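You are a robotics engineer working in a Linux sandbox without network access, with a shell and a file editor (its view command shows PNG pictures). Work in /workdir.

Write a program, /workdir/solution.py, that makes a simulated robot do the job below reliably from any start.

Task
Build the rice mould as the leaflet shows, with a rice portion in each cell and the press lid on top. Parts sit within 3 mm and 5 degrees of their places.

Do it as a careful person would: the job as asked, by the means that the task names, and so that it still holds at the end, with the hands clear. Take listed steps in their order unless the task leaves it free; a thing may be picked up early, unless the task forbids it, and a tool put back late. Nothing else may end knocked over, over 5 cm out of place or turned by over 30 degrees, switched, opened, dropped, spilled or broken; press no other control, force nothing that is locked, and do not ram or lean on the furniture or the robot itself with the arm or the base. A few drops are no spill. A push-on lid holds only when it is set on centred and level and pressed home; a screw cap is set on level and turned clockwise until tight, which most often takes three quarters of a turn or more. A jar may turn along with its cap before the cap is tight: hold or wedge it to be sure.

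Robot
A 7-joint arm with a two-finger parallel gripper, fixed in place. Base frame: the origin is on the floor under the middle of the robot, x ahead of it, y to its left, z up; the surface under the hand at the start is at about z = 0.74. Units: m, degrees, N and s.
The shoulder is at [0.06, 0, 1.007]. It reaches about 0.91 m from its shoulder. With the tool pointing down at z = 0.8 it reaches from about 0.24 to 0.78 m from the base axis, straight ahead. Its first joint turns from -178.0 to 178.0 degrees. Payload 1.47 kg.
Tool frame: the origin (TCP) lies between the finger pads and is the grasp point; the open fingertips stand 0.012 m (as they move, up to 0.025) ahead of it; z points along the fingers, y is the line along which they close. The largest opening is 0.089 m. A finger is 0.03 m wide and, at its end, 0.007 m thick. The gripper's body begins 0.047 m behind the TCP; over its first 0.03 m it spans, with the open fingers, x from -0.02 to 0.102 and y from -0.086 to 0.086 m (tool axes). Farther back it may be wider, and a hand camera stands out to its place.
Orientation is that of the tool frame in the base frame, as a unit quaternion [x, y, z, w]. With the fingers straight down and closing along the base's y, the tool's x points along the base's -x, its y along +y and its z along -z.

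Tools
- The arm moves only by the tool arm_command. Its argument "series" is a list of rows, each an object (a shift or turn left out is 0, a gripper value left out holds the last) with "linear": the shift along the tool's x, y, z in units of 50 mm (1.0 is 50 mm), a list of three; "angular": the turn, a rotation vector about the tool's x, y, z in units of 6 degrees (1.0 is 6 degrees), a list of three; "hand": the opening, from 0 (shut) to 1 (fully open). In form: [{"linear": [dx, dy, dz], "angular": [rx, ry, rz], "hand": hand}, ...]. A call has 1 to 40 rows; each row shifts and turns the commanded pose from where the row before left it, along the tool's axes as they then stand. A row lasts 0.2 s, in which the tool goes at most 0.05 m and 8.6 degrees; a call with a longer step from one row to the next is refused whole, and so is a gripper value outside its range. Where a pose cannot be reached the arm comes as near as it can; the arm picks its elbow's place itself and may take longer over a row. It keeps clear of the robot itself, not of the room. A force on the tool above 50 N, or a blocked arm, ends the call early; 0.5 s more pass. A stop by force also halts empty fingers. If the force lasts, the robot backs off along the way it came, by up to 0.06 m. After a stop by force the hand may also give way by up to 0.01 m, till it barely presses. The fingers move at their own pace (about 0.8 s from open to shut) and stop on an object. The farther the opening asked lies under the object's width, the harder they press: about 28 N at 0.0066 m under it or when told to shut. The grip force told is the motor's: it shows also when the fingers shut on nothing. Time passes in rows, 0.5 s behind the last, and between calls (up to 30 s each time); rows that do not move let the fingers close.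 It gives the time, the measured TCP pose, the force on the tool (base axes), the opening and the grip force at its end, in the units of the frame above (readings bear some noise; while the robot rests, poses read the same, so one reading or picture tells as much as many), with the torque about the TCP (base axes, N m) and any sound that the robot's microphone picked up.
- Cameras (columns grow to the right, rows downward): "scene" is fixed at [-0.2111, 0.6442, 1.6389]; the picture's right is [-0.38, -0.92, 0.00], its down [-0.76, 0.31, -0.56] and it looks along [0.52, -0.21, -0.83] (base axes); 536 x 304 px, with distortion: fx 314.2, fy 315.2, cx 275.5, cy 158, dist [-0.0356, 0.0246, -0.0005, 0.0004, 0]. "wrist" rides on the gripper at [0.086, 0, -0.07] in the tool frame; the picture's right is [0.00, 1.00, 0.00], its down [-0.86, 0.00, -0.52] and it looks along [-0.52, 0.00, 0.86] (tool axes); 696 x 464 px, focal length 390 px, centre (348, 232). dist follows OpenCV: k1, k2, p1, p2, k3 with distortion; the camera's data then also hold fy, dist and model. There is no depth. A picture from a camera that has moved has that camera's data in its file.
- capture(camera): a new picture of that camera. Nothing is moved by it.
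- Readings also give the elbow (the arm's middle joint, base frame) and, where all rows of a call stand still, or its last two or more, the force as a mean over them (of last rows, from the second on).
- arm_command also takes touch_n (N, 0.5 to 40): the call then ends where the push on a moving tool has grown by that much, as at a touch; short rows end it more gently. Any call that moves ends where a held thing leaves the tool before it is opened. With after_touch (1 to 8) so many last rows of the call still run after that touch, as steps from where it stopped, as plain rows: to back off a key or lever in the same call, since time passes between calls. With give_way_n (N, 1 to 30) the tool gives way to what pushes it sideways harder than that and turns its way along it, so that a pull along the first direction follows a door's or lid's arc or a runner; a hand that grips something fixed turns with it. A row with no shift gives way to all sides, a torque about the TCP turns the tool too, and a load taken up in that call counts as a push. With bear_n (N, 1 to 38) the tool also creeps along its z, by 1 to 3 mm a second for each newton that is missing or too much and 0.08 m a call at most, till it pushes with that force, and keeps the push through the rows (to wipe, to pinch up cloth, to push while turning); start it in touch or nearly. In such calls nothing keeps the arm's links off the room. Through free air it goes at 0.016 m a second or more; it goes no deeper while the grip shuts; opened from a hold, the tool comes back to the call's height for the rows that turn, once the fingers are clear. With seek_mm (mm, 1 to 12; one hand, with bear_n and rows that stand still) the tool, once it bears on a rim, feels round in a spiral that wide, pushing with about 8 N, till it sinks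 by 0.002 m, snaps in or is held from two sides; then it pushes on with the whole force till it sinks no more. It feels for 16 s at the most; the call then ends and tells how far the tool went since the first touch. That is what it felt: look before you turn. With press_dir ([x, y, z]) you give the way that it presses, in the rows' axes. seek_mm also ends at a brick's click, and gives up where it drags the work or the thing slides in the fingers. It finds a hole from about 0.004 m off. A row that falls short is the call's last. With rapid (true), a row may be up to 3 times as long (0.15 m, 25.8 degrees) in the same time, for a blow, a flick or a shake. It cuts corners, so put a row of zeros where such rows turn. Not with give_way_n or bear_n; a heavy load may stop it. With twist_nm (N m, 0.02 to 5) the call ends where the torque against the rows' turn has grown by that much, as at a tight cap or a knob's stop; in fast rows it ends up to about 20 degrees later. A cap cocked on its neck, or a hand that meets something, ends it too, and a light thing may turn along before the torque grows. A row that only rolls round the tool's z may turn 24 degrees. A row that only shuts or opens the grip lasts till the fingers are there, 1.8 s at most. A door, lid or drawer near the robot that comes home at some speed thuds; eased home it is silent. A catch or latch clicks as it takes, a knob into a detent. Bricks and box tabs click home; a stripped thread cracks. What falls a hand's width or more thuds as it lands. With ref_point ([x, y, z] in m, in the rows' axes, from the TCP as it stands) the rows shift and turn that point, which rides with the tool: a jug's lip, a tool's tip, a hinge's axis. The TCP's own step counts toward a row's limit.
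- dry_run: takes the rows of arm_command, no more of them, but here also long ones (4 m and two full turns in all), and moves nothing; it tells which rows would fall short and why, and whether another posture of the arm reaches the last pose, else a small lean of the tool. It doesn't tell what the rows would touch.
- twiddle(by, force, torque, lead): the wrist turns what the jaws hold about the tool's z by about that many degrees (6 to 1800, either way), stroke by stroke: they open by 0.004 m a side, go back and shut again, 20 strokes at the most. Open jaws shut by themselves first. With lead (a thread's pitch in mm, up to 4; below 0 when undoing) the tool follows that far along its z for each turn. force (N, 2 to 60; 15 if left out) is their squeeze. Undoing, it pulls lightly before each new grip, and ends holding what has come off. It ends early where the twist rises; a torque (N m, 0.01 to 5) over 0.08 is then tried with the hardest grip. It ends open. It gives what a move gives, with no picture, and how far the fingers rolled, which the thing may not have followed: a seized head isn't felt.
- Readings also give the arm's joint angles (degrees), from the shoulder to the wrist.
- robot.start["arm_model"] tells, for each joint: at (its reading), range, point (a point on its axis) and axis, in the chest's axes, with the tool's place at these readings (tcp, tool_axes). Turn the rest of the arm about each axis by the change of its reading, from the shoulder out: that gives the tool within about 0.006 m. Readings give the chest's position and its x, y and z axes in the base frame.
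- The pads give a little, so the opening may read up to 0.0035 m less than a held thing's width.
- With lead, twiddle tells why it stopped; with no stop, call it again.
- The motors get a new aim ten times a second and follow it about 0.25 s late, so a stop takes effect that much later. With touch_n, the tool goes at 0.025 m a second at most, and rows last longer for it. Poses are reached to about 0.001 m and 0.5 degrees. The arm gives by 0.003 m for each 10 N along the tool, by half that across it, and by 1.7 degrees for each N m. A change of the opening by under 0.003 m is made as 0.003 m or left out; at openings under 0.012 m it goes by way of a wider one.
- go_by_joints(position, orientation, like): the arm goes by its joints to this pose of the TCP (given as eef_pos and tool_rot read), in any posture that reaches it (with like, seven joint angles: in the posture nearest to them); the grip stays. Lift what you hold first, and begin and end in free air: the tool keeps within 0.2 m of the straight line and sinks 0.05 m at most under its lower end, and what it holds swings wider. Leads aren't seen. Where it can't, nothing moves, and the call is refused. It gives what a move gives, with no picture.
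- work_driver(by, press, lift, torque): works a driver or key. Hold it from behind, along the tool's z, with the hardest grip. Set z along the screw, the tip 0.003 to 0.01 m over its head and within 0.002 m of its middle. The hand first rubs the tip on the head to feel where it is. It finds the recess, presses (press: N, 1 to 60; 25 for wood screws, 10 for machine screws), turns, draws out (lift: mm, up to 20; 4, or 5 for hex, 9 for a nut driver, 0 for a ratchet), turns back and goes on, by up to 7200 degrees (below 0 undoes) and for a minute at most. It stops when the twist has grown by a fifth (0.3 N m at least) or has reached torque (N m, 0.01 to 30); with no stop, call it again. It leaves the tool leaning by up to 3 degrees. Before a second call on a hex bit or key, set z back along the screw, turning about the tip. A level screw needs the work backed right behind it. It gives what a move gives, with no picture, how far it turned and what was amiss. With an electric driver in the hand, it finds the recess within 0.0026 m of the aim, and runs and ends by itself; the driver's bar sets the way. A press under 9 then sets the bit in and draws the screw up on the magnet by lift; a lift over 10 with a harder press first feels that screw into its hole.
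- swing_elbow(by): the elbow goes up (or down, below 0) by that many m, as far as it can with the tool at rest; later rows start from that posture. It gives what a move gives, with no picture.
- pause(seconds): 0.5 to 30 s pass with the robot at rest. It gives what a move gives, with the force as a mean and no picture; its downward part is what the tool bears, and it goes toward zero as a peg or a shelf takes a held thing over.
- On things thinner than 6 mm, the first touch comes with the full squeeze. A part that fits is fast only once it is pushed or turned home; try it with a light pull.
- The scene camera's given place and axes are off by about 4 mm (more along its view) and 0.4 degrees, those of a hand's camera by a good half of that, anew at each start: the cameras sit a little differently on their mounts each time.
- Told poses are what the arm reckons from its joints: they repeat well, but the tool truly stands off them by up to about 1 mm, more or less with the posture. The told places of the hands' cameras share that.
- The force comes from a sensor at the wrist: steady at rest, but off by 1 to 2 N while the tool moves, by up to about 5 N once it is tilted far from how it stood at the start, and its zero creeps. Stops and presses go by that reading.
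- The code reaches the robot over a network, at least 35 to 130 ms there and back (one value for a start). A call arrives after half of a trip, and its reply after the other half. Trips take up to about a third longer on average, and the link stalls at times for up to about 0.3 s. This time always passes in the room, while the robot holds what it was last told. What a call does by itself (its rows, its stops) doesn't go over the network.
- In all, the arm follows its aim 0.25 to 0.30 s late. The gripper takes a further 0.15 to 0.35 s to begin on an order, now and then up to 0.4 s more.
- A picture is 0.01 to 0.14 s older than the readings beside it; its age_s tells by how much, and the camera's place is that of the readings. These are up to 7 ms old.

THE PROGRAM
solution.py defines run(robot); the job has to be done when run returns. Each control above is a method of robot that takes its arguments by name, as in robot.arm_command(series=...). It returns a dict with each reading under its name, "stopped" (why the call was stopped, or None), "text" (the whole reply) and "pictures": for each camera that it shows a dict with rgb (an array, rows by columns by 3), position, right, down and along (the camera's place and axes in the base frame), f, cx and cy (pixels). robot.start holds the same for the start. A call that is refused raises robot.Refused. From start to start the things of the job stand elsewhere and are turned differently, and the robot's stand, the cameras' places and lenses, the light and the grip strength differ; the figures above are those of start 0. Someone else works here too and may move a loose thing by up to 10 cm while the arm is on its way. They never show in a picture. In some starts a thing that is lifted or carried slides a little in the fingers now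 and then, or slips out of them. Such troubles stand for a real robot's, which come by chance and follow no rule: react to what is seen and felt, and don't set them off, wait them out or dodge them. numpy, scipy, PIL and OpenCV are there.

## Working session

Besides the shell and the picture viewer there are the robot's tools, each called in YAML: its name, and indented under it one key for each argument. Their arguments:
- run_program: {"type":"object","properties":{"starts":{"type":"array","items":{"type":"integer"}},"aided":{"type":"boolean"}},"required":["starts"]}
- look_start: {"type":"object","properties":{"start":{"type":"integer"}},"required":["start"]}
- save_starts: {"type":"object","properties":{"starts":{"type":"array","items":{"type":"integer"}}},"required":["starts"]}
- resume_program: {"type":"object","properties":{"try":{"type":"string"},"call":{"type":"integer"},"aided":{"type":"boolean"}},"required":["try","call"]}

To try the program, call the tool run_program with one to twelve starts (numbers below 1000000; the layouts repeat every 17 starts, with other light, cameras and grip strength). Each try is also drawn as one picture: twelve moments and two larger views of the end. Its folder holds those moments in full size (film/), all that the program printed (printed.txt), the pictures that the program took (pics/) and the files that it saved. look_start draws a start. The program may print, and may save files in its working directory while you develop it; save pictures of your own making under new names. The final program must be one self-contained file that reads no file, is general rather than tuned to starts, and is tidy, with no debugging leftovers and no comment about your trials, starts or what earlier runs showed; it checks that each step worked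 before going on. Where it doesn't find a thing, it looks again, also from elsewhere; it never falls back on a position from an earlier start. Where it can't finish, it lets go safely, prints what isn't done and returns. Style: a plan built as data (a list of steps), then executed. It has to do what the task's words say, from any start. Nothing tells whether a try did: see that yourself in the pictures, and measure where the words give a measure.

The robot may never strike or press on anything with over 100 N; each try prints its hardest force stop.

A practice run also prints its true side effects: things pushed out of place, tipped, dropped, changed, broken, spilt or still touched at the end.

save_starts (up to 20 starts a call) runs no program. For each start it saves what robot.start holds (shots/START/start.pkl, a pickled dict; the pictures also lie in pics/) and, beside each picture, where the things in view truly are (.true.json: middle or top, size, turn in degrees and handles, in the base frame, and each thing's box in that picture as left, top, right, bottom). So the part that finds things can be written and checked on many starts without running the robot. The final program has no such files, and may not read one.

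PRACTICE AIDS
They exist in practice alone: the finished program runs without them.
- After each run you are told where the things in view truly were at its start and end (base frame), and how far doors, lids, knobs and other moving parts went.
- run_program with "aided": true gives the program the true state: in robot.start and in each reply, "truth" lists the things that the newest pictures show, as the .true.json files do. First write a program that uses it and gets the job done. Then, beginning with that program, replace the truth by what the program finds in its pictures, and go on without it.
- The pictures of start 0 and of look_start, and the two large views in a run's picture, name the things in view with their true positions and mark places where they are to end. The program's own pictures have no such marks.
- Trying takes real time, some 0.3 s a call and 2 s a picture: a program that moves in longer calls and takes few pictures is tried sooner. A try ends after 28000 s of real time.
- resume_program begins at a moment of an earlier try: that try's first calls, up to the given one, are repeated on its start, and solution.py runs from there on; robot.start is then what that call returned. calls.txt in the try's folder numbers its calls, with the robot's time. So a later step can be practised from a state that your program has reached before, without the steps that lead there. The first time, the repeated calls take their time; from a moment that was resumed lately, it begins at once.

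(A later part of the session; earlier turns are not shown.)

```bash
cd /workdir && sed -n 1,520p solution.py
```

```text
"""Build the rice mould: two walls, six dividers, five rice portions and the press lid.

Every part is found and measured with the wrist camera by fitting its known edges to the picture.
The plan is a list of steps; each step looks, acts and checks its result, and is tried again if it failed.
"""
import collections
import copy
import itertools

import cv2
import numpy as np
from scipy.ndimage import gaussian_filter1d, maximum_filter1d
from scipy.optimize import least_squares
from scipy.spatial.transform import Rotation

# Lengths are in metres and angles in degrees. A part's frame lies in the middle of its top face,
# with x along its length and z up; a wall's slots open towards its -y.
TABLE = 0.74
BASE_TOP = TABLE + 0.026
MOULD_TOP = BASE_TOP + 0.040
GROOVE_Y, GROOVE_LENGTH, GROOVE_WIDTH, GROOVE_DEPTH = 0.035, 0.2622, 0.0138, 0.010
SLOT_X = 0.046 * (np.arange(6) - 2.5)
SLOT_WIDTH, SLOT_DEPTH = 0.0054, 0.005
CELL_X = 0.046 * (np.arange(5) - 2.0)
RACK_X = 0.036 * (np.arange(6) - 2.5)
SIZE = {
    "base": (0.296, 0.112, 0.026),
    "wall": (0.260, 0.012, 0.050),
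    "divider": (0.066, 0.004, 0.040),
    "rack": (0.220, 0.080, 0.022),
    "rice": (0.051, 0.033, 0.033),
    "lid": (0.260, 0.082, 0.014),
    "flat wall": (0.260, 0.050, 0.012),
    "flat divider": (0.066, 0.040, 0.004),
}
COUNT = {"base": 1, "wall": 2, "divider": 6, "rack": 1, "rice": 5, "lid": 1}
HANDLE = (0.100, 0.022, 0.028)
LID_PADS = 0.006
FULL_OPENING = 0.0888
X, Y, Z = np.eye(3)


class Trouble(Exception):
    """Something did not go as it should; the step is begun again with a fresh look."""


# ---------------------------------------------------------------- poses (4 x 4 matrices)

def pose(shift=(0, 0, 0), turn=(0, 0, 0)):
    out = np.eye(4)
    out[:3, :3] = Rotation.from_rotvec(turn, degrees=True).as_matrix()
    out[:3, 3] = shift
    return out


def level(x, y, z, yaw):
    return pose((x, y, z), (0, 0, yaw))


def inverse(frame):
    return np.linalg.inv(frame)


def apply(frame, points):
    return np.asarray(points) @ frame[:3, :3].T + frame[:3, 3]


def turn_of(frame):
    return Rotation.from_matrix(frame[:3, :3]).as_rotvec(degrees=True)


def yaw_of(frame):
    return np.degrees(np.arctan2(frame[1, 0], frame[0, 0]))


def lean_of(frame):
    """How far the frame's z stands off the plumb line, pointing up or down."""
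    return np.degrees(np.arccos(min(abs(frame[2, 2]), 1.0)))


def wrap(angle, period=360.0):
    return (angle + period / 2) % period - period / 2


def raised(frame, height):
    return pose((0, 0, height)) @ frame


def gap(a, b):
    """Level distance between the origins of two frames."""
    return float(np.linalg.norm(a[:2, 3] - b[:2, 3]))


HALF_TURN = pose(turn=(0, 0, 180))
DOWN = pose(turn=(180, 0, 0))
MOUNT = pose((0.0856, 0, -0.0703), (0, -31.14, 0)) @ pose(turn=(0, 0, 90))


# Rings of places from which the table is searched: camera radius, height, lean of the hand, turns from straight ahead.
SURVEY = [(0.52, 1.30, 29, (0, 30, -30)), (0.70, 1.15, 35, (18, -18, 0, 42, -42)), (0.42, 1.15, 28, (22, -22, 60, -60))]
# Close looks at one thing from three sides: turn of the hand, distance of the camera, lean of the hand.
ROUND_THE_BASE = ((110, 0.205, 5), (-110, 0.205, 5), (0, 0.29, 15))
ROUND_A_STRAY = ((110, 0.23, 0), (-110, 0.23, 0), (0, 0.27, 25))
ROUND_A_LONG_STRAY = ((110, 0.29, 5), (-110, 0.29, 5), (0, 0.32, 20))


# ---------------------------------------------------------------- shapes of the parts

# What an edge parts: wood or green from the table, a lit top from a hollow, a white or a brown top from anything.
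WOOD, GREEN, LIT, WHITE, BROWN = range(5)
EDGE_POINT = np.dtype([("at", float, 3), ("along", float, 3), ("face", float, 3), ("side", float, 3),
                       ("look", int), ("outline", bool), ("round", float), ("weight", float)])


def edge(start, end, face, side, look, outline=False, rounding=0.0, step=0.004, weight=1.0):
    """Points on the edge between two faces. An outline edge counts only where it bounds the silhouette."""
    start, end = np.array(start, float), np.array(end, float)
    length = np.linalg.norm(end - start)
    count = max(2, int(length / step))
    margin = min(0.002 / length, 0.35)
    points = np.zeros(count, EDGE_POINT)
    points["at"] = start + np.linspace(margin, 1 - margin, count)[:, None] * (end - start)
    points["along"], points["face"], points["side"] = (end - start) / length, face, side
    points["look"], points["outline"], points["round"], points["weight"] = look, outline, rounding, weight
    return points


def rim(corners, look, **options):
    """The edges of a top face, which lies to the left of the way from corner to corner."""
    corners = np.array([(x, y, 0.0) for x, y in corners])
    out = []
    for start, end in zip(corners, np.roll(corners, -1, axis=0)):
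        side = np.cross(end - start, Z)
        short = np.linalg.norm(side) < 0.02
        out.append(edge(start, end, Z, side / np.linalg.norm(side), look, weight=2.0 if short else 1.0, **options))
    return out


def rectangle(length, width, x=0.0, y=0.0):
    return [(x + a * length / 2, y + b * width / 2) for a, b in ((-1, -1), (1, -1), (1, 1), (-1, 1))]


def box_outline(size, look, rounding, step):
    half, middle = np.array(size) / 2 - rounding, -Z * size[2] / 2
    out = []
    for along, first, second in ((X, Y, Z), (Y, Z, X), (Z, X, Y)):
        for face in (first, -first):
            for side in (second, -second):
                at = middle + half * (face + side)
                out.append(edge(at - half * along, at + half * along, face, side, look, True, rounding, step))
    return out


def wall_corners():
    length, width, _ = np.array(SIZE["wall"]) / 2
    corners = [(-length, -width)]
    for x in SLOT_X:
        left, right, bottom = x - SLOT_WIDTH / 2, x + SLOT_WIDTH / 2, SLOT_DEPTH - width
        corners += [(left, -width), (left, bottom), (right, bottom), (right, -width)]
    return corners + [(length, -width), (length, width), (-length, width)]


def make_edges():
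    grooves = [rim(rectangle(GROOVE_LENGTH, GROOVE_WIDTH, y=y)[::-1], LIT) for y in (-GROOVE_Y, GROOVE_Y)]
    edges = {
        "base": rim(rectangle(*SIZE["base"][:2]), WOOD, outline=True) + grooves[0] + grooves[1],
        "wall": rim(wall_corners(), WHITE),
        "divider": box_outline(SIZE["divider"], GREEN, 0.0007, 0.002),
        "rack": box_outline(SIZE["rack"], WOOD, 0.0005, 0.004),
        "lid": box_outline(SIZE["lid"], BROWN, 0.001, 0.004),
        "flat wall": rim(rectangle(*SIZE["flat wall"][:2]), WHITE),
        "flat divider": box_outline(SIZE["flat divider"], GREEN, 0.0007, 0.002),
    }
    return {kind: np.concatenate(parts) for kind, parts in edges.items()}


EDGES = make_edges()
OUTLINES = {kind: np.concatenate(rim(rectangle(*SIZE[kind][:2]), WOOD))
            for kind in ("wall", "flat wall", "rack", "lid")}
OUTLINES["base"] = EDGES["base"]


class Part:
    """A part at a pose. A wall or divider that has fallen over is of a flat kind, with a broad face as its top."""

    def __init__(self, kind, frame):
        self.kind, self.frame = kind, frame
        self.name = kind.split()[-1]
        self.flat = self.name != kind

    def uprights(self):
        """The part itself, or a flat part read with either long edge as its top."""
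        if not self.flat:
            return [self]
        _, height, thickness = SIZE[self.kind]
        edge_up = pose((0, height / 2, -thickness / 2), (-90, 0, 0))
        return [Part(self.name, self.frame @ turn @ edge_up) for turn in (np.eye(4), HALF_TURN)]

    def covers(self, point, margin=0.0):
        return bool(np.all(np.abs(apply(inverse(self.frame), point)[:2]) < np.array(SIZE[self.kind][:2]) / 2 + margin))

    def boxes(self):
        """The solids of the part as (frame of the middle, half size)."""
        size = np.array(SIZE[self.kind])
        out = [(self.frame @ pose(-Z * size[2] / 2), size / 2)]
        if self.kind == "lid":
            out.append((self.frame @ pose(Z * HANDLE[2] / 2), np.array(HANDLE) / 2))
            out.append((self.frame @ pose(-Z * (size[2] + LID_PADS / 2)), np.array([0.11, 0.027, LID_PADS / 2])))
        return out


def box_corners(frame, half):
    return apply(frame, np.array([(a, b, c) for a in (-1, 1) for b in (-1, 1) for c in (-1, 1)]) * half)


def fingertip(opening):
    """How far the fingertips stand ahead of the TCP: the fingers swing back as they open."""
    return float(np.interp(opening, [0, 0.013, 0.033, 0.053, 0.07, 0.089],
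                           [0.0242, 0.0251, 0.0247, 0.022, 0.0183, 0.0122]))


def finger_boxes(tool, opening):
    """Tips, pads and links of the two fingers."""
    tip = fingertip(opening)
    out = []
    for sign in (-1, 1):
        for width, thickness, low, high in ((0.030, 0.007, 0, 0.018), (0.032, 0.014, 0.018, 0.045),
                                            (0.036, 0.027, 0.043, 0.065)):
            middle = (0, sign * (opening + thickness) / 2, tip - (low + high) / 2)
            out.append((tool @ pose(middle), np.array([width, thickness, high - low]) / 2))
    return out


def hand_boxes(tool, opening):
    """The fingers, their links and the camera."""
    return finger_boxes(tool, opening) + [(tool @ pose((0, 0, -0.087)), np.array([0.022, 0.05 + 0.4 * opening, 0.04])),
                                          (tool @ pose((0.06, 0, -0.077)), np.array([0.044, 0.045, 0.03]))]


def clearance(first, second):
    """The gap between two boxes along the axis that parts them best; below zero where they overlap."""
    (frame_a, half_a), (frame_b, half_b) = first, second
    a, b = frame_a[:3, :3].T, frame_b[:3, :3].T
    axes = np.vstack([a, b, np.cross(a[:, None], b[None]).reshape(9, 3)])
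    lengths = np.linalg.norm(axes, axis=1)
    axes = axes[lengths > 0.05] / lengths[lengths > 0.05, None]
    apart = np.abs(axes @ (frame_a - frame_b)[:3, 3])
    return float((apart - np.abs(axes @ a.T) @ half_a - np.abs(axes @ b.T) @ half_b).max())


def clear_of(boxes, obstacles, margin):
    """Whether all boxes keep that far from all obstacles."""
    return all(np.linalg.norm((a[0] - b[0])[:3, 3]) > np.linalg.norm(a[1]) + np.linalg.norm(b[1]) + margin
               or clearance(a, b) > margin for a in boxes for b in obstacles)


def lowest(boxes):
    return min(box_corners(*box)[:, 2].min() for box in boxes)


# ---------------------------------------------------------------- pictures and edge fitting

def camera_frame(picture):
    frame = np.eye(4)
    axes = np.column_stack([picture["right"], picture["down"], picture["along"]])
    frame[:3, :3], frame[:3, 3] = Rotation.from_matrix(axes).as_matrix(), picture["position"]
    return frame


def ramp(value, low, high):
    return np.clip((value - low) / (high - low), 0, 1)


class View:
    """A wrist picture with the table's colour cast taken out, and the pixels that the fingers leave free."""

    def __init__(self, picture, correction, opening):
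        self.told = camera_frame(picture)
        self.tool = self.told @ inverse(MOUNT)
        self.camera = self.told @ correction
        self.focal, self.centre = picture["f"], np.array([picture["cx"], picture["cy"]]) - 0.5
        rgb = np.asarray(picture["rgb"], np.float32)
        some = rgb[::4, ::4].reshape(-1, 3) + 1
        grey = some[(some.min(1) > 0.78 * some.max(1)) & (some.min(1) > 50) & (some.max(1) < 245)]
        if len(grey) < 300:
            grey = np.full((1, 3), 128, np.float32)
        self.rgb = rgb / np.median(grey / grey.mean(1, keepdims=True), axis=0)
        self.grey = float(np.median(grey))
        covered = np.zeros(rgb.shape[:2], np.uint8)
        for frame, half in finger_boxes(self.tool, opening):
            self.paint(covered, box_corners(frame, half))
        for sign in (-1, 1):
            link = [(x, sign * y, z) for x in (-0.02, 0.02) for y, z in
                    ((opening / 2 + 0.02, fingertip(opening) - 0.045), (opening / 2 + 0.035, -0.05), (0.02, -0.05))]
            self.paint(covered, apply(self.tool, link))
        self.free = cv2.dilate(covered, np.ones((9, 9), np.uint8)) == 0
        self.free[:2], self.free[-2:], self.free[:, :2], self.free[:, -2:] = False, False, False, False

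    def project(self, points):
        local = apply(inverse(self.camera), points)
        return self.centre + self.focal * local[..., :2] / np.maximum(local[..., 2:], 1e-3)

    def ground(self, pixels, height):
        """Where the rays through these pixels meet a level plane."""
        flat = (np.asarray(pixels, float) - self.centre) / self.focal
        rays = np.concatenate([flat, np.ones_like(flat[..., :1])], -1) @ self.camera[:3, :3].T
        return self.camera[:3, 3] + rays * (height - self.camera[2, 3]) / np.minimum(rays[..., 2:], -0.05)

    def paint(self, mask, points):
        hull = cv2.convexHull(np.clip(self.project(points), -5000, 5000).round().astype(np.int32))
        cv2.fillConvexPoly(mask, hull, 1)

    def without(self, parts, margin=0.001):
        """The same view with the pixels of these parts left out."""
        covered = np.zeros(self.free.shape, np.uint8)
        for frame, half in (box for part in parts for box in part.boxes()):
            corners = box_corners(frame, half + margin)
            inside = np.linspace(corners[:4], corners[4:], 30).reshape(-1, 3)
            inside = inside[apply(inverse(self.camera), inside)[:, 2] > 0.02]
            if len(inside):
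                self.paint(covered, inside)
        other = copy.copy(self)
        other.free = self.free & (covered == 0)
        return other

    def sample(self, image, pixels):
        pixels = np.asarray(pixels, np.float32)
        grid = pixels.reshape(len(pixels), -1, 2)
        out = cv2.remap(image, grid[..., 0], grid[..., 1], cv2.INTER_LINEAR, borderMode=cv2.BORDER_REPLICATE)
        return out.reshape(pixels.shape[:-1] + image.shape[2:])

    def shows(self, points, boxes=()):
        """Which points lie in the free picture with none of the boxes in front of them."""
        pixel = np.clip(self.project(points).round(), 0, np.array(self.free.shape[::-1]) - 1).astype(int)
        seen = self.free[pixel[..., 1], pixel[..., 0]]
        for frame, half in boxes:
            eye = apply(inverse(frame), self.camera[:3, 3])
            rays = apply(inverse(frame), points) - eye + 1e-9
            near, far = (-half - eye) / rays, (half - eye) / rays
            enter, leave = np.minimum(near, far).max(-1), np.maximum(near, far).min(-1)
            seen &= ~((enter < leave) & (enter < 0.995) & (leave > 0))
        return seen

    def colour(self, kind):
        """How much each pixel looks like that kind of part, from 0 to 1."""
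        smooth = cv2.GaussianBlur(self.rgb, (0, 0), 1.0) + 4
        red, green, blue = np.log(smooth).transpose(2, 0, 1)
        warm, yellow, light = red - green, green - blue, smooth.mean(2) / self.grey
        if kind.endswith("divider"):
            like = ramp(-warm, 0.04, 0.14) * ramp(yellow, 0.0, 0.06)
        elif kind in ("base", "lid"):
            like = ramp(warm, 0.1, 0.22) * ramp(-warm, -0.8, -0.65) * ramp(yellow / np.maximum(warm, 0.1), 0.2, 0.45)
        elif kind == "rice":
            like = (ramp(warm, -0.15, -0.08) * ramp(-warm, -0.3, -0.15) * ramp(warm + yellow, 0.03, 0.1)
                    * ramp(light, 0.4, 0.8))
        elif kind == "rack":
            like = ramp(yellow, 0.12, 0.25) * ramp(yellow - warm, -0.02, 0.1)
        else:
            like = ramp(light, 0.95, 1.3) * ramp(-np.abs(warm), -0.2, -0.12) * ramp(-np.abs(yellow), -0.3, -0.2)
        return like.astype(np.float32)


class Scan:
    """Edge strength along short lines across each visible edge point of a part."""

    STEP = 0.5

    def __init__(self, view, part, others, reach):
        points = EDGES[part.kind]
        eye = apply(inverse(part.frame), view.camera[:3, 3]) - points["at"]
        face, side = (points["face"] * eye).sum(1) > 0, (points["side"] * eye).sum(1) > 0
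        points = points[np.where(points["outline"], face != side, face)]
        boxes = [(frame, half + 0.0025) for other in others for frame, half in other.boxes()] + part.boxes()[1:2]
        points = points[view.shows(apply(part.frame, points["at"]), boxes)]
        self.points, self.view = points, view
        if len(points) < 4:
            return
        to_camera = inverse(view.camera) @ part.frame
        local = apply(to_camera, points["at"])
        pixel = view.centre + view.focal * local[:, :2] / local[:, 2:]
        # Pixel shift per shift of the point, in the camera's axes.
        slope = np.concatenate([np.tile(np.eye(2), (len(local), 1, 1)), -(local[:, :2] / local[:, 2:])[..., None]], 2)
        slope *= (view.focal / local[:, 2])[:, None, None]
        along = np.einsum("nij,nj->ni", slope, points["along"] @ to_camera[:3, :3].T)
        along /= np.linalg.norm(along, axis=1, keepdims=True) + 1e-9
        across = along[:, ::-1] * (1, -1)
        outward = (points["side"] + points["face"] * points["outline"][:, None]) @ to_camera[:3, :3].T
        across *= np.where(np.einsum("ni,nij,nj->n", across, slope, outward) < 0, -1, 1)[:, None]
        pull = np.einsum("ni,nij->nj", across, slope)
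        pixel += across * (points["round"] * np.linalg.norm(pull, axis=1))[:, None]
        self.scale = float(np.median(view.focal / local[:, 2]))
        in_part = pull @ to_camera[:3, :3]
        self.by_part = np.hstack([in_part, np.radians(np.cross(points["at"], in_part))])
        self.by_camera = -np.hstack([pull, np.radians(np.cross(local, pull))])
        span = np.ceil(min(reach * self.scale, 90) + 6)
        self.offsets = np.arange(-span, span + 0.1, self.STEP)
        line = pixel[:, None] + self.offsets[:, None] * across[:, None]
        rgb = sum(view.sample(view.rgb, line + shift * along[:, None]) for shift in (-1, 0, 1)) / 3
        change = gaussian_filter1d(rgb, 1.3, axis=1, order=1) / self.STEP
        logs = np.log(gaussian_filter1d(rgb, 1.5, axis=1) + 8)
        red, green, blue = (np.roll(logs, 4, axis=1) - np.roll(logs, -4, axis=1)).transpose(2, 0, 1)
        browner, lighter = ramp(red - blue, 0.03, 0.15), ramp((red + green + blue) / 3, 0.0, 0.06)
        gates = np.stack([browner, ramp(green - red, 0.03, 0.15), lighter, (1 + lighter) / 2, (1 + browner) / 2])
        self.sharp = np.linalg.norm(change, axis=2) / np.sqrt(3)
        self.strength = self.sharp * gates[points["look"], np.arange(len(points))]
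        self.strength *= view.sample(view.free.astype(np.float32), line) > 0.99
        self.strength[:, :4] = self.strength[:, -4:] = 0

    def scores(self, changes, slack):
        """How well the edges match after each of these changes of the part's pose."""
        good = self.strength / (self.strength + 5) * self.points["weight"][:, None]
        good = maximum_filter1d(good, 2 * int(slack * self.scale / self.STEP) + 1, axis=1)
        index = (changes @ self.by_part.T - self.offsets[0]) / self.STEP
        index = np.clip(index.round().astype(int), 0, len(self.offsets) - 1)
        return good[np.arange(len(good)), index].sum(1)

    def nearest(self, window):
        """The offset of the best edge within the window, in pixels, and how far it is trusted."""
        peak = (self.sharp >= np.roll(self.sharp, 1, 1)) & (self.sharp > np.roll(self.sharp, -1, 1))
        inside = np.abs(self.offsets) <= 1.5 * window
        liking = self.strength * peak * np.exp(-0.5 * (self.offsets / window) ** 2) * inside
        best, row = np.clip(liking.argmax(1), 1, len(self.offsets) - 2), np.arange(len(liking))
        before, at, after = (self.sharp[row, best + k] for k in (-1, 0, 1))
        between = 0.5 * (before - after) / np.minimum(before - 2 * at + after, -1e-6)
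        offset = self.offsets[best] + self.STEP * np.clip(between, -1, 1)
        trust = ramp(self.strength[row, best], 1.5, 5.0) * (liking[row, best] > 0)
        return np.where(trust > 0, offset, 0.0), trust

    def matching(self):
        """How surely each point lies on an edge in the picture."""
        slack = max(1.3, 0.0006 * self.scale)
        offsets, trust = self.nearest(1.2 * slack)
        return trust * (np.abs(offsets) < slack)


def scans_of(views, part, others, reach):
    scans = [Scan(view, part, others, reach) for view in views]
    return [scan for scan in scans if len(scan.points) >= 4]


def robust_step(rows, offsets, trust, spread, moved, window):
    """Least-squares change that cancels the offsets, held to the starting point by the spread of each unknown."""
    free = spread > 0
    step, weights = np.zeros(len(spread)), trust.copy()
    for _ in range(4):
        weighted = rows[:, free] * spread[free] * weights[:, None]
        normal = weighted.T @ (rows[:, free] * spread[free]) + np.eye(free.sum())
        step[free] = spread[free] * np.linalg.solve(normal, weighted.T @ offsets - moved[free] / spread[free])
        weights = trust / (1 + ((offsets - rows @ step) / (0.3 * window)) ** 2) ** 2
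    return step


# How far a part's pose may give in a fit: shifts along and turns about its x, y and z.
LEVEL = (0.01, 0.01, 0, 0, 0, 3.0)
LOOSE = (0.01, 0.01, 0.005, 0.4, 0.4, 3.0)
ASKEW = (0.01, 0.01, 0.01, 8.0, 4.0, 3.0)


def match(views, part, others=()):
    """The share of the part's visible edges that lie on edges in the pictures."""
    scans = scans_of(views, part, others, 0)
    if not scans:
        return 0.0
    weights = np.concatenate([scan.points["weight"] for scan in scans])
    return float((weights * np.concatenate([scan.matching() for scan in scans])).sum() / max(weights.sum(), 30))


def fit(views, part, others=(), reach=0.004, spread=LEVEL, search=(0, 1, 5)):
    """Move the part onto its edges in the pictures. Returns the share of its visible edges that then match.

    A grid over the pose components named by search, as wide as reach, comes first; then all
    components with a spread above zero are refined.
    """
    arm = max(SIZE[part.kind]) / 2
    grid = np.array(list(itertools.product(np.linspace(-1, 1, 13), repeat=len(search))))
    while reach > 0.0012:
        scans = scans_of(views, part, others, 2 * reach)
        if not scans:
            return 0.0
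        changes = np.zeros((len(grid), 6))
        changes[:, search] = grid * reach
        changes[:, 3:] = np.degrees(changes[:, 3:] / arm)
        scores = sum(scan.scores(changes, reach / 10) for scan in scans) * (1 - 0.01 * (grid ** 2).sum(1))
        best = changes[scores.argmax()]
        part.frame = part.frame @ pose(best[:3], best[3:])
        reach /= 3
    moved = np.zeros(6)
    for window in (4.0, 3.0, 2.0, 1.5, 1.5):
        scans = scans_of(views, part, others, 0)
        if not scans:
            return 0.0
        offsets, trust = (np.concatenate(found) for found in zip(*[scan.nearest(window) for scan in scans]))
        weights = np.concatenate([scan.points["weight"] for scan in scans])
        step = robust_step(np.vstack([scan.by_part for scan in scans]), offsets, trust * weights,
                           np.array(spread, float), moved, window)
        part.frame, moved = part.frame @ pose(step[:3], step[3:]), moved + step
    return match(views, part, others)


def slide_of(view, kind, middle, half, rounding, ends, spread):
    """How far a part that is seen end-on has slid along its x and z, from where its colour ends in the picture.

    The frame middle lies in the part's middle, half is its half length and height, and ends picks the near
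    lower corner (1) and the far upper corner (-1). Returns the shift in that frame, or None if an end is not seen.
    """
    eye = apply(inverse(middle), view.camera[:3, 3]) * (1, 0, 1)
    colour, steps = view.colour(kind), np.arange(-0.024, 0.02, 0.0002)
    rows, misses = [np.array([X, Z]) * 0.0003 / np.array(spread)[:, None]], [0.0, 0.0]
    for end in ends:
        corner = end * (np.sign(eye[0]) * (half[0] - rounding) * X - (half[1] - rounding) * Z)
        outward = np.cross(corner - eye, Y) / np.linalg.norm(corner - eye)
        outward *= np.sign(outward @ corner)
        line = corner + (rounding + steps)[:, None, None] * outward + np.array([-0.0006, 0, 0.0006])[:, None] * Y
        pixels = view.project(apply(middle, line))
        inside = np.all((pixels > 1) & (pixels < np.array(colour.shape[::-1]) - 2), axis=(1, 2))
        filled = gaussian_filter1d(view.sample(colour, pixels).mean(1), 3) > 0.5
        solid = np.convolve(filled, np.ones(10))[:len(steps) - 1] > 9
        runs = np.flatnonzero(filled[:-1] & ~filled[1:] & inside[1:] & solid)
        if not len(runs):
            return None
```

```bash
cd /workdir && sed -n 520,960p solution.py
```

```text
            return None
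        last = steps[runs[np.abs(steps[runs]).argmin() if kind == "rice" else -1]]
        change = np.linalg.norm(gaussian_filter1d(view.sample(view.rgb, pixels).mean(1), 2, axis=0, order=1), axis=1)
        rows.append(outward[None])
        misses.append(steps[(change * (np.abs(steps - last) < 0.0015)).argmax()])
    return np.linalg.lstsq(np.vstack(rows), np.array(misses), rcond=None)[0]


def divider_slide(view, divider, ends, spread):
    length, _, height = SIZE["divider"]
    middle = divider.frame @ pose(-Z * height / 2)
    return slide_of(view, "divider", middle, (length / 2, height / 2), 0.0007, ends, spread)


def calibrate(views, base):
    """The camera's offset from its told place, from pictures of the base at several turns of the hand."""
    spread = np.array([0.004] * 3 + [0.4] * 3 + list(LEVEL))
    marks = np.array([(x, y, 0) for x, y in rectangle(GROOVE_LENGTH / 2, SIZE["base"][1])])
    alone = [Part("base", base.frame) for _ in views]
    for view, part in zip(views, alone):
        view.camera = view.told
        if fit([view], part, reach=0.015, spread=LOOSE) < 0.7:
            raise Trouble("the base is not where it was")
    pixels = [view.project(apply(part.frame, marks)) for view, part in zip(views, alone)]
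    start, free = base.frame, spread > 0

    def misses(scaled):
        change = np.zeros(12)
        change[free] = scaled * spread[free]
        base.frame = start @ pose(change[6:9], change[9:])
        for view in views:
            view.camera = view.told @ pose(change[:3], change[3:6])
        expected = [view.project(apply(base.frame, marks)) for view in views]
        return np.r_[np.ravel(expected) - np.ravel(pixels), 0.5 * scaled]

    moved = np.zeros(12)
    first = least_squares(misses, np.zeros(free.sum())).x
    misses(first)
    moved[free] = first * spread[free]
    correction = pose(moved[:3], moved[3:6])
    for window in (3.0, 2.0, 1.5, 1.5):
        scans = scans_of(views, base, (), 0)
        offsets, trust = (np.concatenate(found) for found in zip(*[scan.nearest(window) for scan in scans]))
        step = robust_step(np.vstack([np.hstack([scan.by_camera, scan.by_part]) for scan in scans]),
                           offsets, trust, spread, moved, window)
        correction, moved = correction @ pose(step[:3], step[3:6]), moved + step
        base.frame = base.frame @ pose(step[6:9], step[9:])
        for view in views:
            view.camera = view.told @ correction
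    if min(match([view], base) for view in views) < 0.6:
        raise Trouble("the pictures of the base do not agree")
    return correction


# ---------------------------------------------------------------- finding parts anywhere in a picture

class Overhead:
    """A picture spread out on a level plane, as if seen from straight above."""

    def __init__(self, view, height, grain):
        rows, columns = view.free.shape
        border = view.ground([(0, 0), (columns, 0), (0, rows), (columns, rows)], height)[:, :2]
        eye = view.camera[:2, 3]
        self.low = np.maximum(border.min(0), eye - 0.5)
        high = np.minimum(border.max(0), eye + 0.5)
        xs, ys = (np.arange(a, max(b, a + 2 * grain), grain) for a, b in zip(self.low, high))
        points = np.stack([*np.meshgrid(xs, ys), np.full((len(ys), len(xs)), height)], -1)
        self.pixels, self.view, self.grain = view.project(points), view, grain
        self.free = self.spread(view.free.astype(np.float32)) > 0.99

    def spread(self, image):
        return self.view.sample(image, self.pixels)

    def place(self, column, row):
        return self.low + self.grain * np.array([column, row])


def candidates(view, kind, height, count):
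    """Level poses at which the outline of the part's top face lies best on edges of the part's colour."""
    plan = Overhead(view, height, 0.002)
    rgb = cv2.GaussianBlur(plan.spread(cv2.GaussianBlur(view.rgb, (0, 0), 0.8)), (0, 0), 0.6)
    dx, dy = (cv2.Sobel(rgb, cv2.CV_32F, *order) / 8 for order in ((1, 0), (0, 1)))
    cosine, sine = (dx * dx - dy * dy).sum(2), 2 * (dx * dy).sum(2)
    strength = np.hypot(cosine, sine)
    weight = (cv2.dilate(plan.spread(view.colour(kind) * view.free), np.ones((5, 5)))
              * cv2.erode(plan.free.astype(np.uint8), np.ones((5, 5))))
    if not weight.any():
        return []
    cosine, sine = (weight * part / (strength + 60) for part in (cosine, sine))
    points = OUTLINES[kind]
    half = int(np.hypot(*SIZE[kind][:2]) / 2 / plan.grain) + 4
    best, best_yaw = np.zeros(weight.shape, np.float32), np.zeros(weight.shape)
    for yaw in np.arange(0, 180, 2.0):
        turned = pose(turn=(0, 0, yaw))
        cell = (apply(turned, points["at"])[:, :2] / plan.grain).round().astype(int) + half
        side = apply(turned, points["side"])
        score = 0
        for image, share in ((cosine, side[:, 0] ** 2 - side[:, 1] ** 2), (sine, 2 * side[:, 0] * side[:, 1])):
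            kernel = np.zeros((2 * half + 1,) * 2, np.float32)
            np.add.at(kernel, (cell[:, 1], cell[:, 0]), share * points["weight"])
            kernel = cv2.GaussianBlur(kernel, (0, 0), 0.7)
            score = score + cv2.filter2D(image, -1, kernel, borderType=cv2.BORDER_CONSTANT)
        best_yaw[score > best] = yaw
        best = np.maximum(best, score)
    best /= points["weight"].sum()
    found = []
    while len(found) < count and best.max() > 0.12:
        row, column = np.unravel_index(best.argmax(), best.shape)
        found.append(level(*plan.place(column, row), height, best_yaw[row, column]))
        along = np.array([np.cos(np.radians(best_yaw[row, column])), np.sin(np.radians(best_yaw[row, column]))]) * 15
        ends = [tuple(int(v) for v in np.array([column, row]) + sign * along) for sign in (-1, 1)]
        cv2.line(best, *ends, 0, 7)
    return found


def colour_share(view, part):
    """How much of the part's top face shows the part's colour, and how much of that face is in view."""
    length, width, _ = SIZE[part.kind]
    face = np.array([(a * length, b * width, 0) for a in np.linspace(-0.46, 0.46, 17) for b in (-0.2, 0.0, 0.25)])
    points = apply(part.frame, face)
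    seen = view.shows(points)
    if not seen.any():
        return 0.0, 0.0
    return float(view.sample(view.colour(part.kind), view.project(points[seen])).mean()), float(seen.mean())


def slots_show(view, wall):
    """How much darker the wall's slots are than its top beside them."""
    at = np.array([(x, (SLOT_DEPTH - SIZE["wall"][1]) / 2, 0) for x in SLOT_X])
    points = apply(wall.frame, np.stack([at - 0.008 * X, at, at + 0.008 * X], 1))
    seen = view.shows(points).all(1)
    if not seen.any():
        return 0.0
    light = view.sample(view.rgb, view.project(points[seen])).mean(2)
    return float(np.median(np.abs(np.log(light[:, [0, 2]].mean(1) / (light[:, 1] + 1)))))


def ends_match(view, part, others=()):
    """How many of the part's two ends lie on an edge in the picture; none if one in view does not."""
    scan = Scan(view, part, others, 0)
    if len(scan.points) < 4:
        return 0
    across = np.abs(scan.points["along"][:, 1]) > 0.9
    outer = min(SIZE[part.kind][0], GROOVE_LENGTH) / 2 - 0.002
    ends = [across & (sign * scan.points["at"][:, 0] > outer) for sign in (-1, 1)]
    shares = [scan.matching()[end].mean() for end in ends if end.sum() >= 2]
    return len(shares) if min(shares, default=0) > 0.3 else 0


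def dividers_in(rack):
    return [Part("divider", rack.frame @ level(x, 0, 0.030, 90)) for x in RACK_X]


def search(view, kind, floor=TABLE, others=()):
    """All parts of that kind that stand at this height in the picture, the surest first, as (quality, part)."""
    found, top = [], floor + SIZE[kind][2] + LID_PADS * (kind == "lid")
    for frame in candidates(view, kind, top, 10 if kind.endswith("wall") else 4):
        for start in (frame, frame @ HALF_TURN) if kind == "wall" else (frame,):
            part = Part(kind, start)
            hidden_by = list(others) + (dividers_in(part) if kind == "rack" else [])
            quality = fit([view], part, hidden_by, reach=0.012, spread=LOOSE)
            share, in_view = colour_share(view, part)
            if kind == "wall":
                quality *= ramp(slots_show(view, part), 0.03, 0.12)
            ends = ends_match(view, part, hidden_by)
            if quality > 0.65 and share > 0.6 and in_view > 0.55 and ends and abs(part.frame[2, 3] - top) < 0.012:
                part.frame = level(*part.frame[:2, 3], top, yaw_of(part.frame))
                found.append((quality * (0.3 + 0.4 * in_view + 0.15 * ends), part))
    return distinct(found)


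def search_askew(view, kind, floor):
    """Parts of that kind that lie on other things at about this height, maybe aslant, and are wholly in the picture."""
    parts = [Part(kind, frame) for frame in candidates(view, kind, floor + SIZE[kind][2], 3)]
    found = [(fit([view], part, (), 0.012, ASKEW), part) for part in parts]
    return distinct([(0.9 * quality, part) for quality, part in found
                     if quality > 0.8 and min(colour_share(view, part)) > 0.75 and ends_match(view, part) == 2])


def distinct(found):
    """The surest of each group of findings that overlap."""
    kept = []
    for quality, part in sorted(found, key=lambda item: -item[0]):
        length, width, _ = SIZE[part.kind]
        offsets = [np.abs((inverse(other.frame) @ part.frame)[:2, 3]) for _, other in kept]
        if not any(dx < 0.8 * length and dy < max(0.75 * width, 0.022) for dx, dy in offsets):
            kept.append((quality, part))
    return kept


def rice_blobs(view, height):
    """Masks of the pale, yellowish patches in the picture; a patch as large as several portions is split."""
    smooth = cv2.GaussianBlur(view.rgb, (0, 0), 1.0) + 4
    red, green, blue = np.log(smooth).transpose(2, 0, 1)
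    pale = (red - green < 0.3) & (red - green > -0.12) & (red - blue > 0.06) & (green - blue < 0.33)
    mask = (pale & (smooth[..., 1] > 0.5 * view.grey) & view.free).astype(np.uint8)
    size = 2 * int(0.004 * view.focal / (view.camera[2, 3] - height)) + 1
    disc = cv2.getStructuringElement(cv2.MORPH_ELLIPSE, (size, size))
    mask = cv2.morphologyEx(cv2.morphologyEx(mask, cv2.MORPH_CLOSE, np.ones((3, 3))), cv2.MORPH_OPEN, disc)
    for contour in cv2.findContours(mask, cv2.RETR_EXTERNAL, cv2.CHAIN_APPROX_NONE)[0]:
        area = cv2.contourArea(view.ground(contour[:, 0], height)[:, :2].astype(np.float32) * 1000)
        blob = cv2.drawContours(np.zeros_like(mask), [contour], 0, 1, -1)
        if 700 < area <= 2700:
            yield blob, disc
        elif 2700 < area < 5200:
            rows, columns = np.nonzero(blob)
            points = view.ground(np.column_stack([columns, rows]), height)[:, :2]
            along = (points - points.mean(0)) @ np.linalg.eigh(np.cov(points.T))[1][:, 1]
            for side in (along < 0, along >= 0):
                half = np.zeros_like(mask)
                half[rows[side], columns[side]] = 1
                yield half, disc


def search_rice(view, height=TABLE + 0.020):
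    """Rice portions that lie free and whole in this picture, as (quality, part)."""
    light = view.rgb.mean(2)
    grain = np.abs(cv2.GaussianBlur(light, (0, 0), 0.7) - cv2.GaussianBlur(light, (0, 0), 2.5))
    found = []
    for blob, disc in rice_blobs(view, height):
        outline = view.ground(cv2.convexHull(cv2.findNonZero(blob))[:, 0], height)
        moments = cv2.moments(outline[:, :2].astype(np.float32) * 1000)
        middle = np.array([moments["m10"] / moments["m00"] / 1000, moments["m01"] / moments["m00"] / 1000, height])
        ray = middle - view.camera[:3, 3]
        # The portion's height stretches its outline along the line of sight.
        lean = ray[:2] / ray[2]
        extent = np.array([[moments["mu20"], moments["mu11"]], [moments["mu11"], moments["mu02"]]]) / moments["m00"]
        values, axes = np.linalg.eigh(extent - 75 * np.outer(lean, lean))
        whole = view.free[cv2.dilate(blob, np.ones((5, 5))) > 0].all()
        inner = cv2.erode(blob, disc) > 0
        if not (whole and inner.any() and 45 < values[0] < 130 and 125 < values[1] < 290):
            continue
        red, green, _ = np.median(view.rgb[inner], axis=0)
        if np.median(grain[inner]) > 1.3 and red < 1.13 * green and green > 0.8 * view.grey:
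            frame = level(*middle[:2], height + SIZE["rice"][2] / 2, np.degrees(np.arctan2(axes[1, 1], axes[0, 1])))
            found.append((1 / (1 + lean @ lean), Part("rice", frame)))
    return found


def stands_in(views, divider, others):
    """Whether the pictures that show the divider's place in the rack are green there, and have its edges."""
    points = apply(divider.frame, [(x, 0, z) for x in np.linspace(-0.025, 0.025, 6) for z in (-0.004, -0.012, -0.02)])
    shares = []
    for view in views:
        seen = view.shows(points)
        if seen.mean() > 0.5:
            green = cv2.dilate(view.colour("divider"), np.ones((9, 9)))
            shares.append(view.sample(green, view.project(points[seen])).mean())
    few_edges = sum(len(scan.points) for scan in scans_of(views, divider, others, 0)) < 60
    return min(shares, default=1.0) > 0.8 and (
        few_edges or fit(views, copy.copy(divider), others, 0.003, (0.005, 0.002, 0, 3.0, 0, 1.0), (0, 1, 3)) > 0.45)


def stray_green(view, known):
    """Points on the table under the green patches in the picture that no known divider accounts for."""
    mask = ((view.colour("divider") > 0.9) & view.without(known, 0.004).free).astype(np.uint8)
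    mask = cv2.morphologyEx(mask, cv2.MORPH_OPEN, np.ones((3, 3)))
    contours = cv2.findContours(mask, cv2.RETR_EXTERNAL, cv2.CHAIN_APPROX_NONE)[0]
    outlines = [view.ground(contour[:, 0], TABLE + 0.02) for contour in contours]
    return [outline.mean(0) for outline in outlines
            if 350 < cv2.contourArea(outline[:, :2].astype(np.float32) * 1000) < 5000]


def locate_stray(views, known, others, near):
    """A fallen divider near that point, posed to cover the most green and the least else in all pictures."""
    gains = []
    for view in views:
        green, may_hide = view.colour("divider"), ~view.without(others).free
        gain = green * view.without(known).free - (1 - green) * np.where(may_hide, 0.25, 0.8)
        gains.append(cv2.GaussianBlur((gain * view.free).astype(np.float32), (0, 0), 1.5))
    face = np.array([(x, y, 0) for x in np.linspace(-0.032, 0.032, 7) for y in np.linspace(-0.019, 0.019, 5)])
    random = np.random.default_rng(0)
    any_or_level = np.repeat([(1, 1, 1, 1), (0.03, 0.03, 1, 1)], 12000, axis=0)
    turns = Rotation.from_quat(random.normal(size=(24000, 4)) * any_or_level)
    middles = near + random.normal(size=(24000, 3)) * 0.014
    for spread in np.geomspace(0.006, 0.0004, 14):
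        axes = turns.as_matrix()
        points = np.einsum("nij,kj->nki", axes, face) + middles[:, None]
        scores = np.minimum(points[..., 2].min(1) - TABLE, 0) * 100
        for view, gain in zip(views, gains):
            sight = view.camera[:3, 3] - near
            facing = np.abs(axes[:, :, 2] @ sight) / np.linalg.norm(sight)
            scores += (facing + 0.1) * view.sample(gain, view.project(points)).mean(1) / len(views)
        best = np.argsort(-scores)[:150]
        frame = pose(middles[best[0]], turns[best[0]].as_rotvec(degrees=True))
        steps, parents = np.r_[np.zeros((150, 6)), random.normal(size=(150 * 29, 6)) * spread], np.tile(best, 30)
        turns, middles = Rotation.from_rotvec(steps[:, 3:] / 0.025) * turns[parents], middles[parents] + steps[:, :3]
    face_up = frame if frame[2, 2] > 0 else frame @ DOWN
    part = Part("flat divider", face_up @ pose((0, 0, SIZE["flat divider"][2] / 2)))
    fit(views, part, others, reach=0, spread=(0.003,) * 3 + (5.0,) * 3)
    quality = fit(views, part, others, reach=0, spread=(0.002,) * 3 + (3.0,) * 3)
    return part if quality > 0.6 else None


# ---------------------------------------------------------------- the arm

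class Joints:
    """The arm's own model, to choose postures with the elbow up and to tell what is in reach."""

    def __init__(self, start):
        model = start["arm_model"]
        chest = np.array(start["chest position"])
        self.zero, self.limits = np.radians(model["at"]), np.array(model["range"])
        self.axes = np.array(model["axis"]) / np.linalg.norm(model["axis"], axis=1, keepdims=True)
        self.points = np.array(model["point"]) + chest
        self.tool = pose(np.array(model["tcp"]) + chest)
        self.tool[:3, :3] = Rotation.from_matrix(np.array(model["tool_axes"]).T).as_matrix()
        self.shoulder = self.points[1]
        self.full_stretch = np.linalg.norm(np.diff(self.points[[1, 3, 5]], axis=0), axis=1).sum()
        wrist = apply(inverse(self.tool), self.points[5])
        self.flange, self.wrist_step = -wrist[2], np.hypot(*wrist[:2])

    def forward(self, angles):
        turns = Rotation.from_rotvec(self.axes * (angles - self.zero)[:, None]).as_matrix()
        frame, axes, points = np.eye(4), [], []
        for turn, axis, point in zip(turns, self.axes, self.points):
            axes.append(frame[:3, :3] @ axis)
            points.append(apply(frame, point))
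            joint = np.eye(4)
            joint[:3, :3], joint[:3, 3] = turn, point - turn @ point
            frame = frame @ joint
        return frame @ self.tool, np.array(axes), np.array(points)

    def bearing(self, point):
        return np.degrees(np.arctan2(point[1] - self.shoulder[1], point[0] - self.shoulder[0]))

    def radius(self, point):
        return float(np.linalg.norm(point[:2] - self.shoulder[:2]))

    def at(self, bearing, radius, height):
        return np.array([*(self.shoulder[:2] + radius * level(0, 0, 0, bearing)[:2, 0]), height])

    def wrist(self, tool):
        """About where the wrist joint is with the tool at that pose."""
        flange = apply(tool, (0, 0, -self.flange))
        toward = self.shoulder - flange
        toward -= tool[:3, 2] * (toward @ tool[:3, 2])
        return flange + self.wrist_step * toward / np.linalg.norm(toward)

    def wrist_boxes(self, tool):
        middles = [apply(tool, (0, 0, -0.14)), apply(tool, (0, 0, -0.2)), self.wrist(tool)]
        return [(pose(middle), np.full(3, 0.05)) for middle in middles]

    def near_enough(self, target):
        """A quick test of whether the wrist can come near enough for this pose."""
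        return np.linalg.norm(self.wrist(target) - self.shoulder) < self.full_stretch - 0.006

    def solve(self, target, swing):
        """Joint angles for the pose with the third joint at swing, or None if there are none with some margin."""
        bearing = self.bearing(target[:3, 3])
        angles = np.radians([bearing - swing, 10, swing, 90, 0, 75, wrap(bearing - yaw_of(target))])
        for _ in range(40):
            tool, axes, points = self.forward(angles)
            miss = np.r_[target[:3, 3] - tool[:3, 3], 0.3 * np.radians(turn_of(target @ inverse(tool)))]
            if np.linalg.norm(miss) < 1e-4:
                degrees = np.degrees(angles)
                degrees[6] = wrap(degrees[6])
                inside = np.all((degrees > self.limits[:, 0] + 8) & (degrees < self.limits[:, 1] - 8))
                bent = np.linalg.norm(points[5] - self.shoulder) < self.full_stretch - 0.006
                return degrees if inside and bent else None
            slopes = np.vstack([np.cross(axes, tool[:3, 3] - points).T, 0.3 * axes.T])
            slopes[:, 2] = 0
            step = slopes.T @ np.linalg.solve(slopes @ slopes.T + 1e-4 * np.eye(6), miss)
            angles = angles + step * min(1.0, 0.4 / (np.abs(step).max() + 1e-9))
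        return None

    def posture(self, target):
        for swing in (0, 30, -30, 60, -60) if self.near_enough(target) else ():
            angles = self.solve(target, swing)
            if angles is not None:
                return angles
        return None

    def way(self, angles, target):
        """The tool's poses as the joints go from these angles to the posture for that pose."""
        end = self.posture(target)
        if end is None:
            raise Trouble("a pose is out of reach")
        return [self.forward(np.radians(between))[0] for between in np.linspace(angles, end, 12)[1:-1]]

    def strain(self, *targets):
        """A cost for poses near the end of the last joint's range; infinite if one is too far or too near."""
        postures = [self.posture(target) for target in targets]
        folds = [172 if lean_of(target) < 15 else 155 for target in targets]
        if any(angles is None or angles[3] > fold for angles, fold in zip(postures, folds)):
            return np.inf
        return sum(abs(angles[2]) + abs(angles[6]) / 20 + max(0.0, abs(angles[6]) - 130) for angles in postures)


class Arm:
    """Moves the tool and keeps track of the commanded pose, which each row builds on."""

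    def __init__(self, robot):
        self.robot, self.joints = robot, Joints(robot.start)
        self.reading = robot.start
        self.aim = self.measured()
        self.correction = np.eye(4)
        self.offsets = [self.aim[:3, 3] - (camera_frame(robot.start["pictures"]["wrist"]) @ inverse(MOUNT))[:3, 3]]
        self.settled = True

    def measured(self):
        frame = pose(self.reading["eef_pos"])
        frame[:3, :3] = Rotation.from_quat(self.reading["tool_rot"]).as_matrix()
        return frame

    @property
    def offset(self):
        """The steady difference between the arm's own coordinates and those of its camera."""
        return pose(np.mean(self.offsets, axis=0))

    @property
    def tool(self):
        return inverse(self.offset) @ self.measured()

    @property
    def goal(self):
        return inverse(self.offset) @ self.aim

    @property
    def opening(self):
        return self.reading["grip_width"]

    def run_rows(self, rows, aims, **options):
        """Send rows. Returns why they were cut short, or None."""
        before = self.aim
        self.reading = self.robot.arm_command(series=rows, **options)
        self.settled, stopped = False, self.reading["stopped"]
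        self.aim = aims[-1]
        if stopped or "bear_n" in options:
            now = self.measured()
            self.aim = now
            if stopped and "as was asked" in stopped:
                line = np.array([before] + aims)[:, :3, 3]
                line = np.concatenate([np.linspace(a, b, 40) for a, b in zip(line, line[1:])])
                nearest = np.linalg.norm(line - now[:3, 3], axis=1).argmin()
                self.aim = aims[nearest // 40].copy()
                self.aim[:3, 3] = line[nearest]
        return stopped

    def move(self, *targets, step=0.04, turn=7.0, opening=None, rest=0, **options):
        """Go through these tool poses in straight lines, step metres and turn degrees a row at most."""
```

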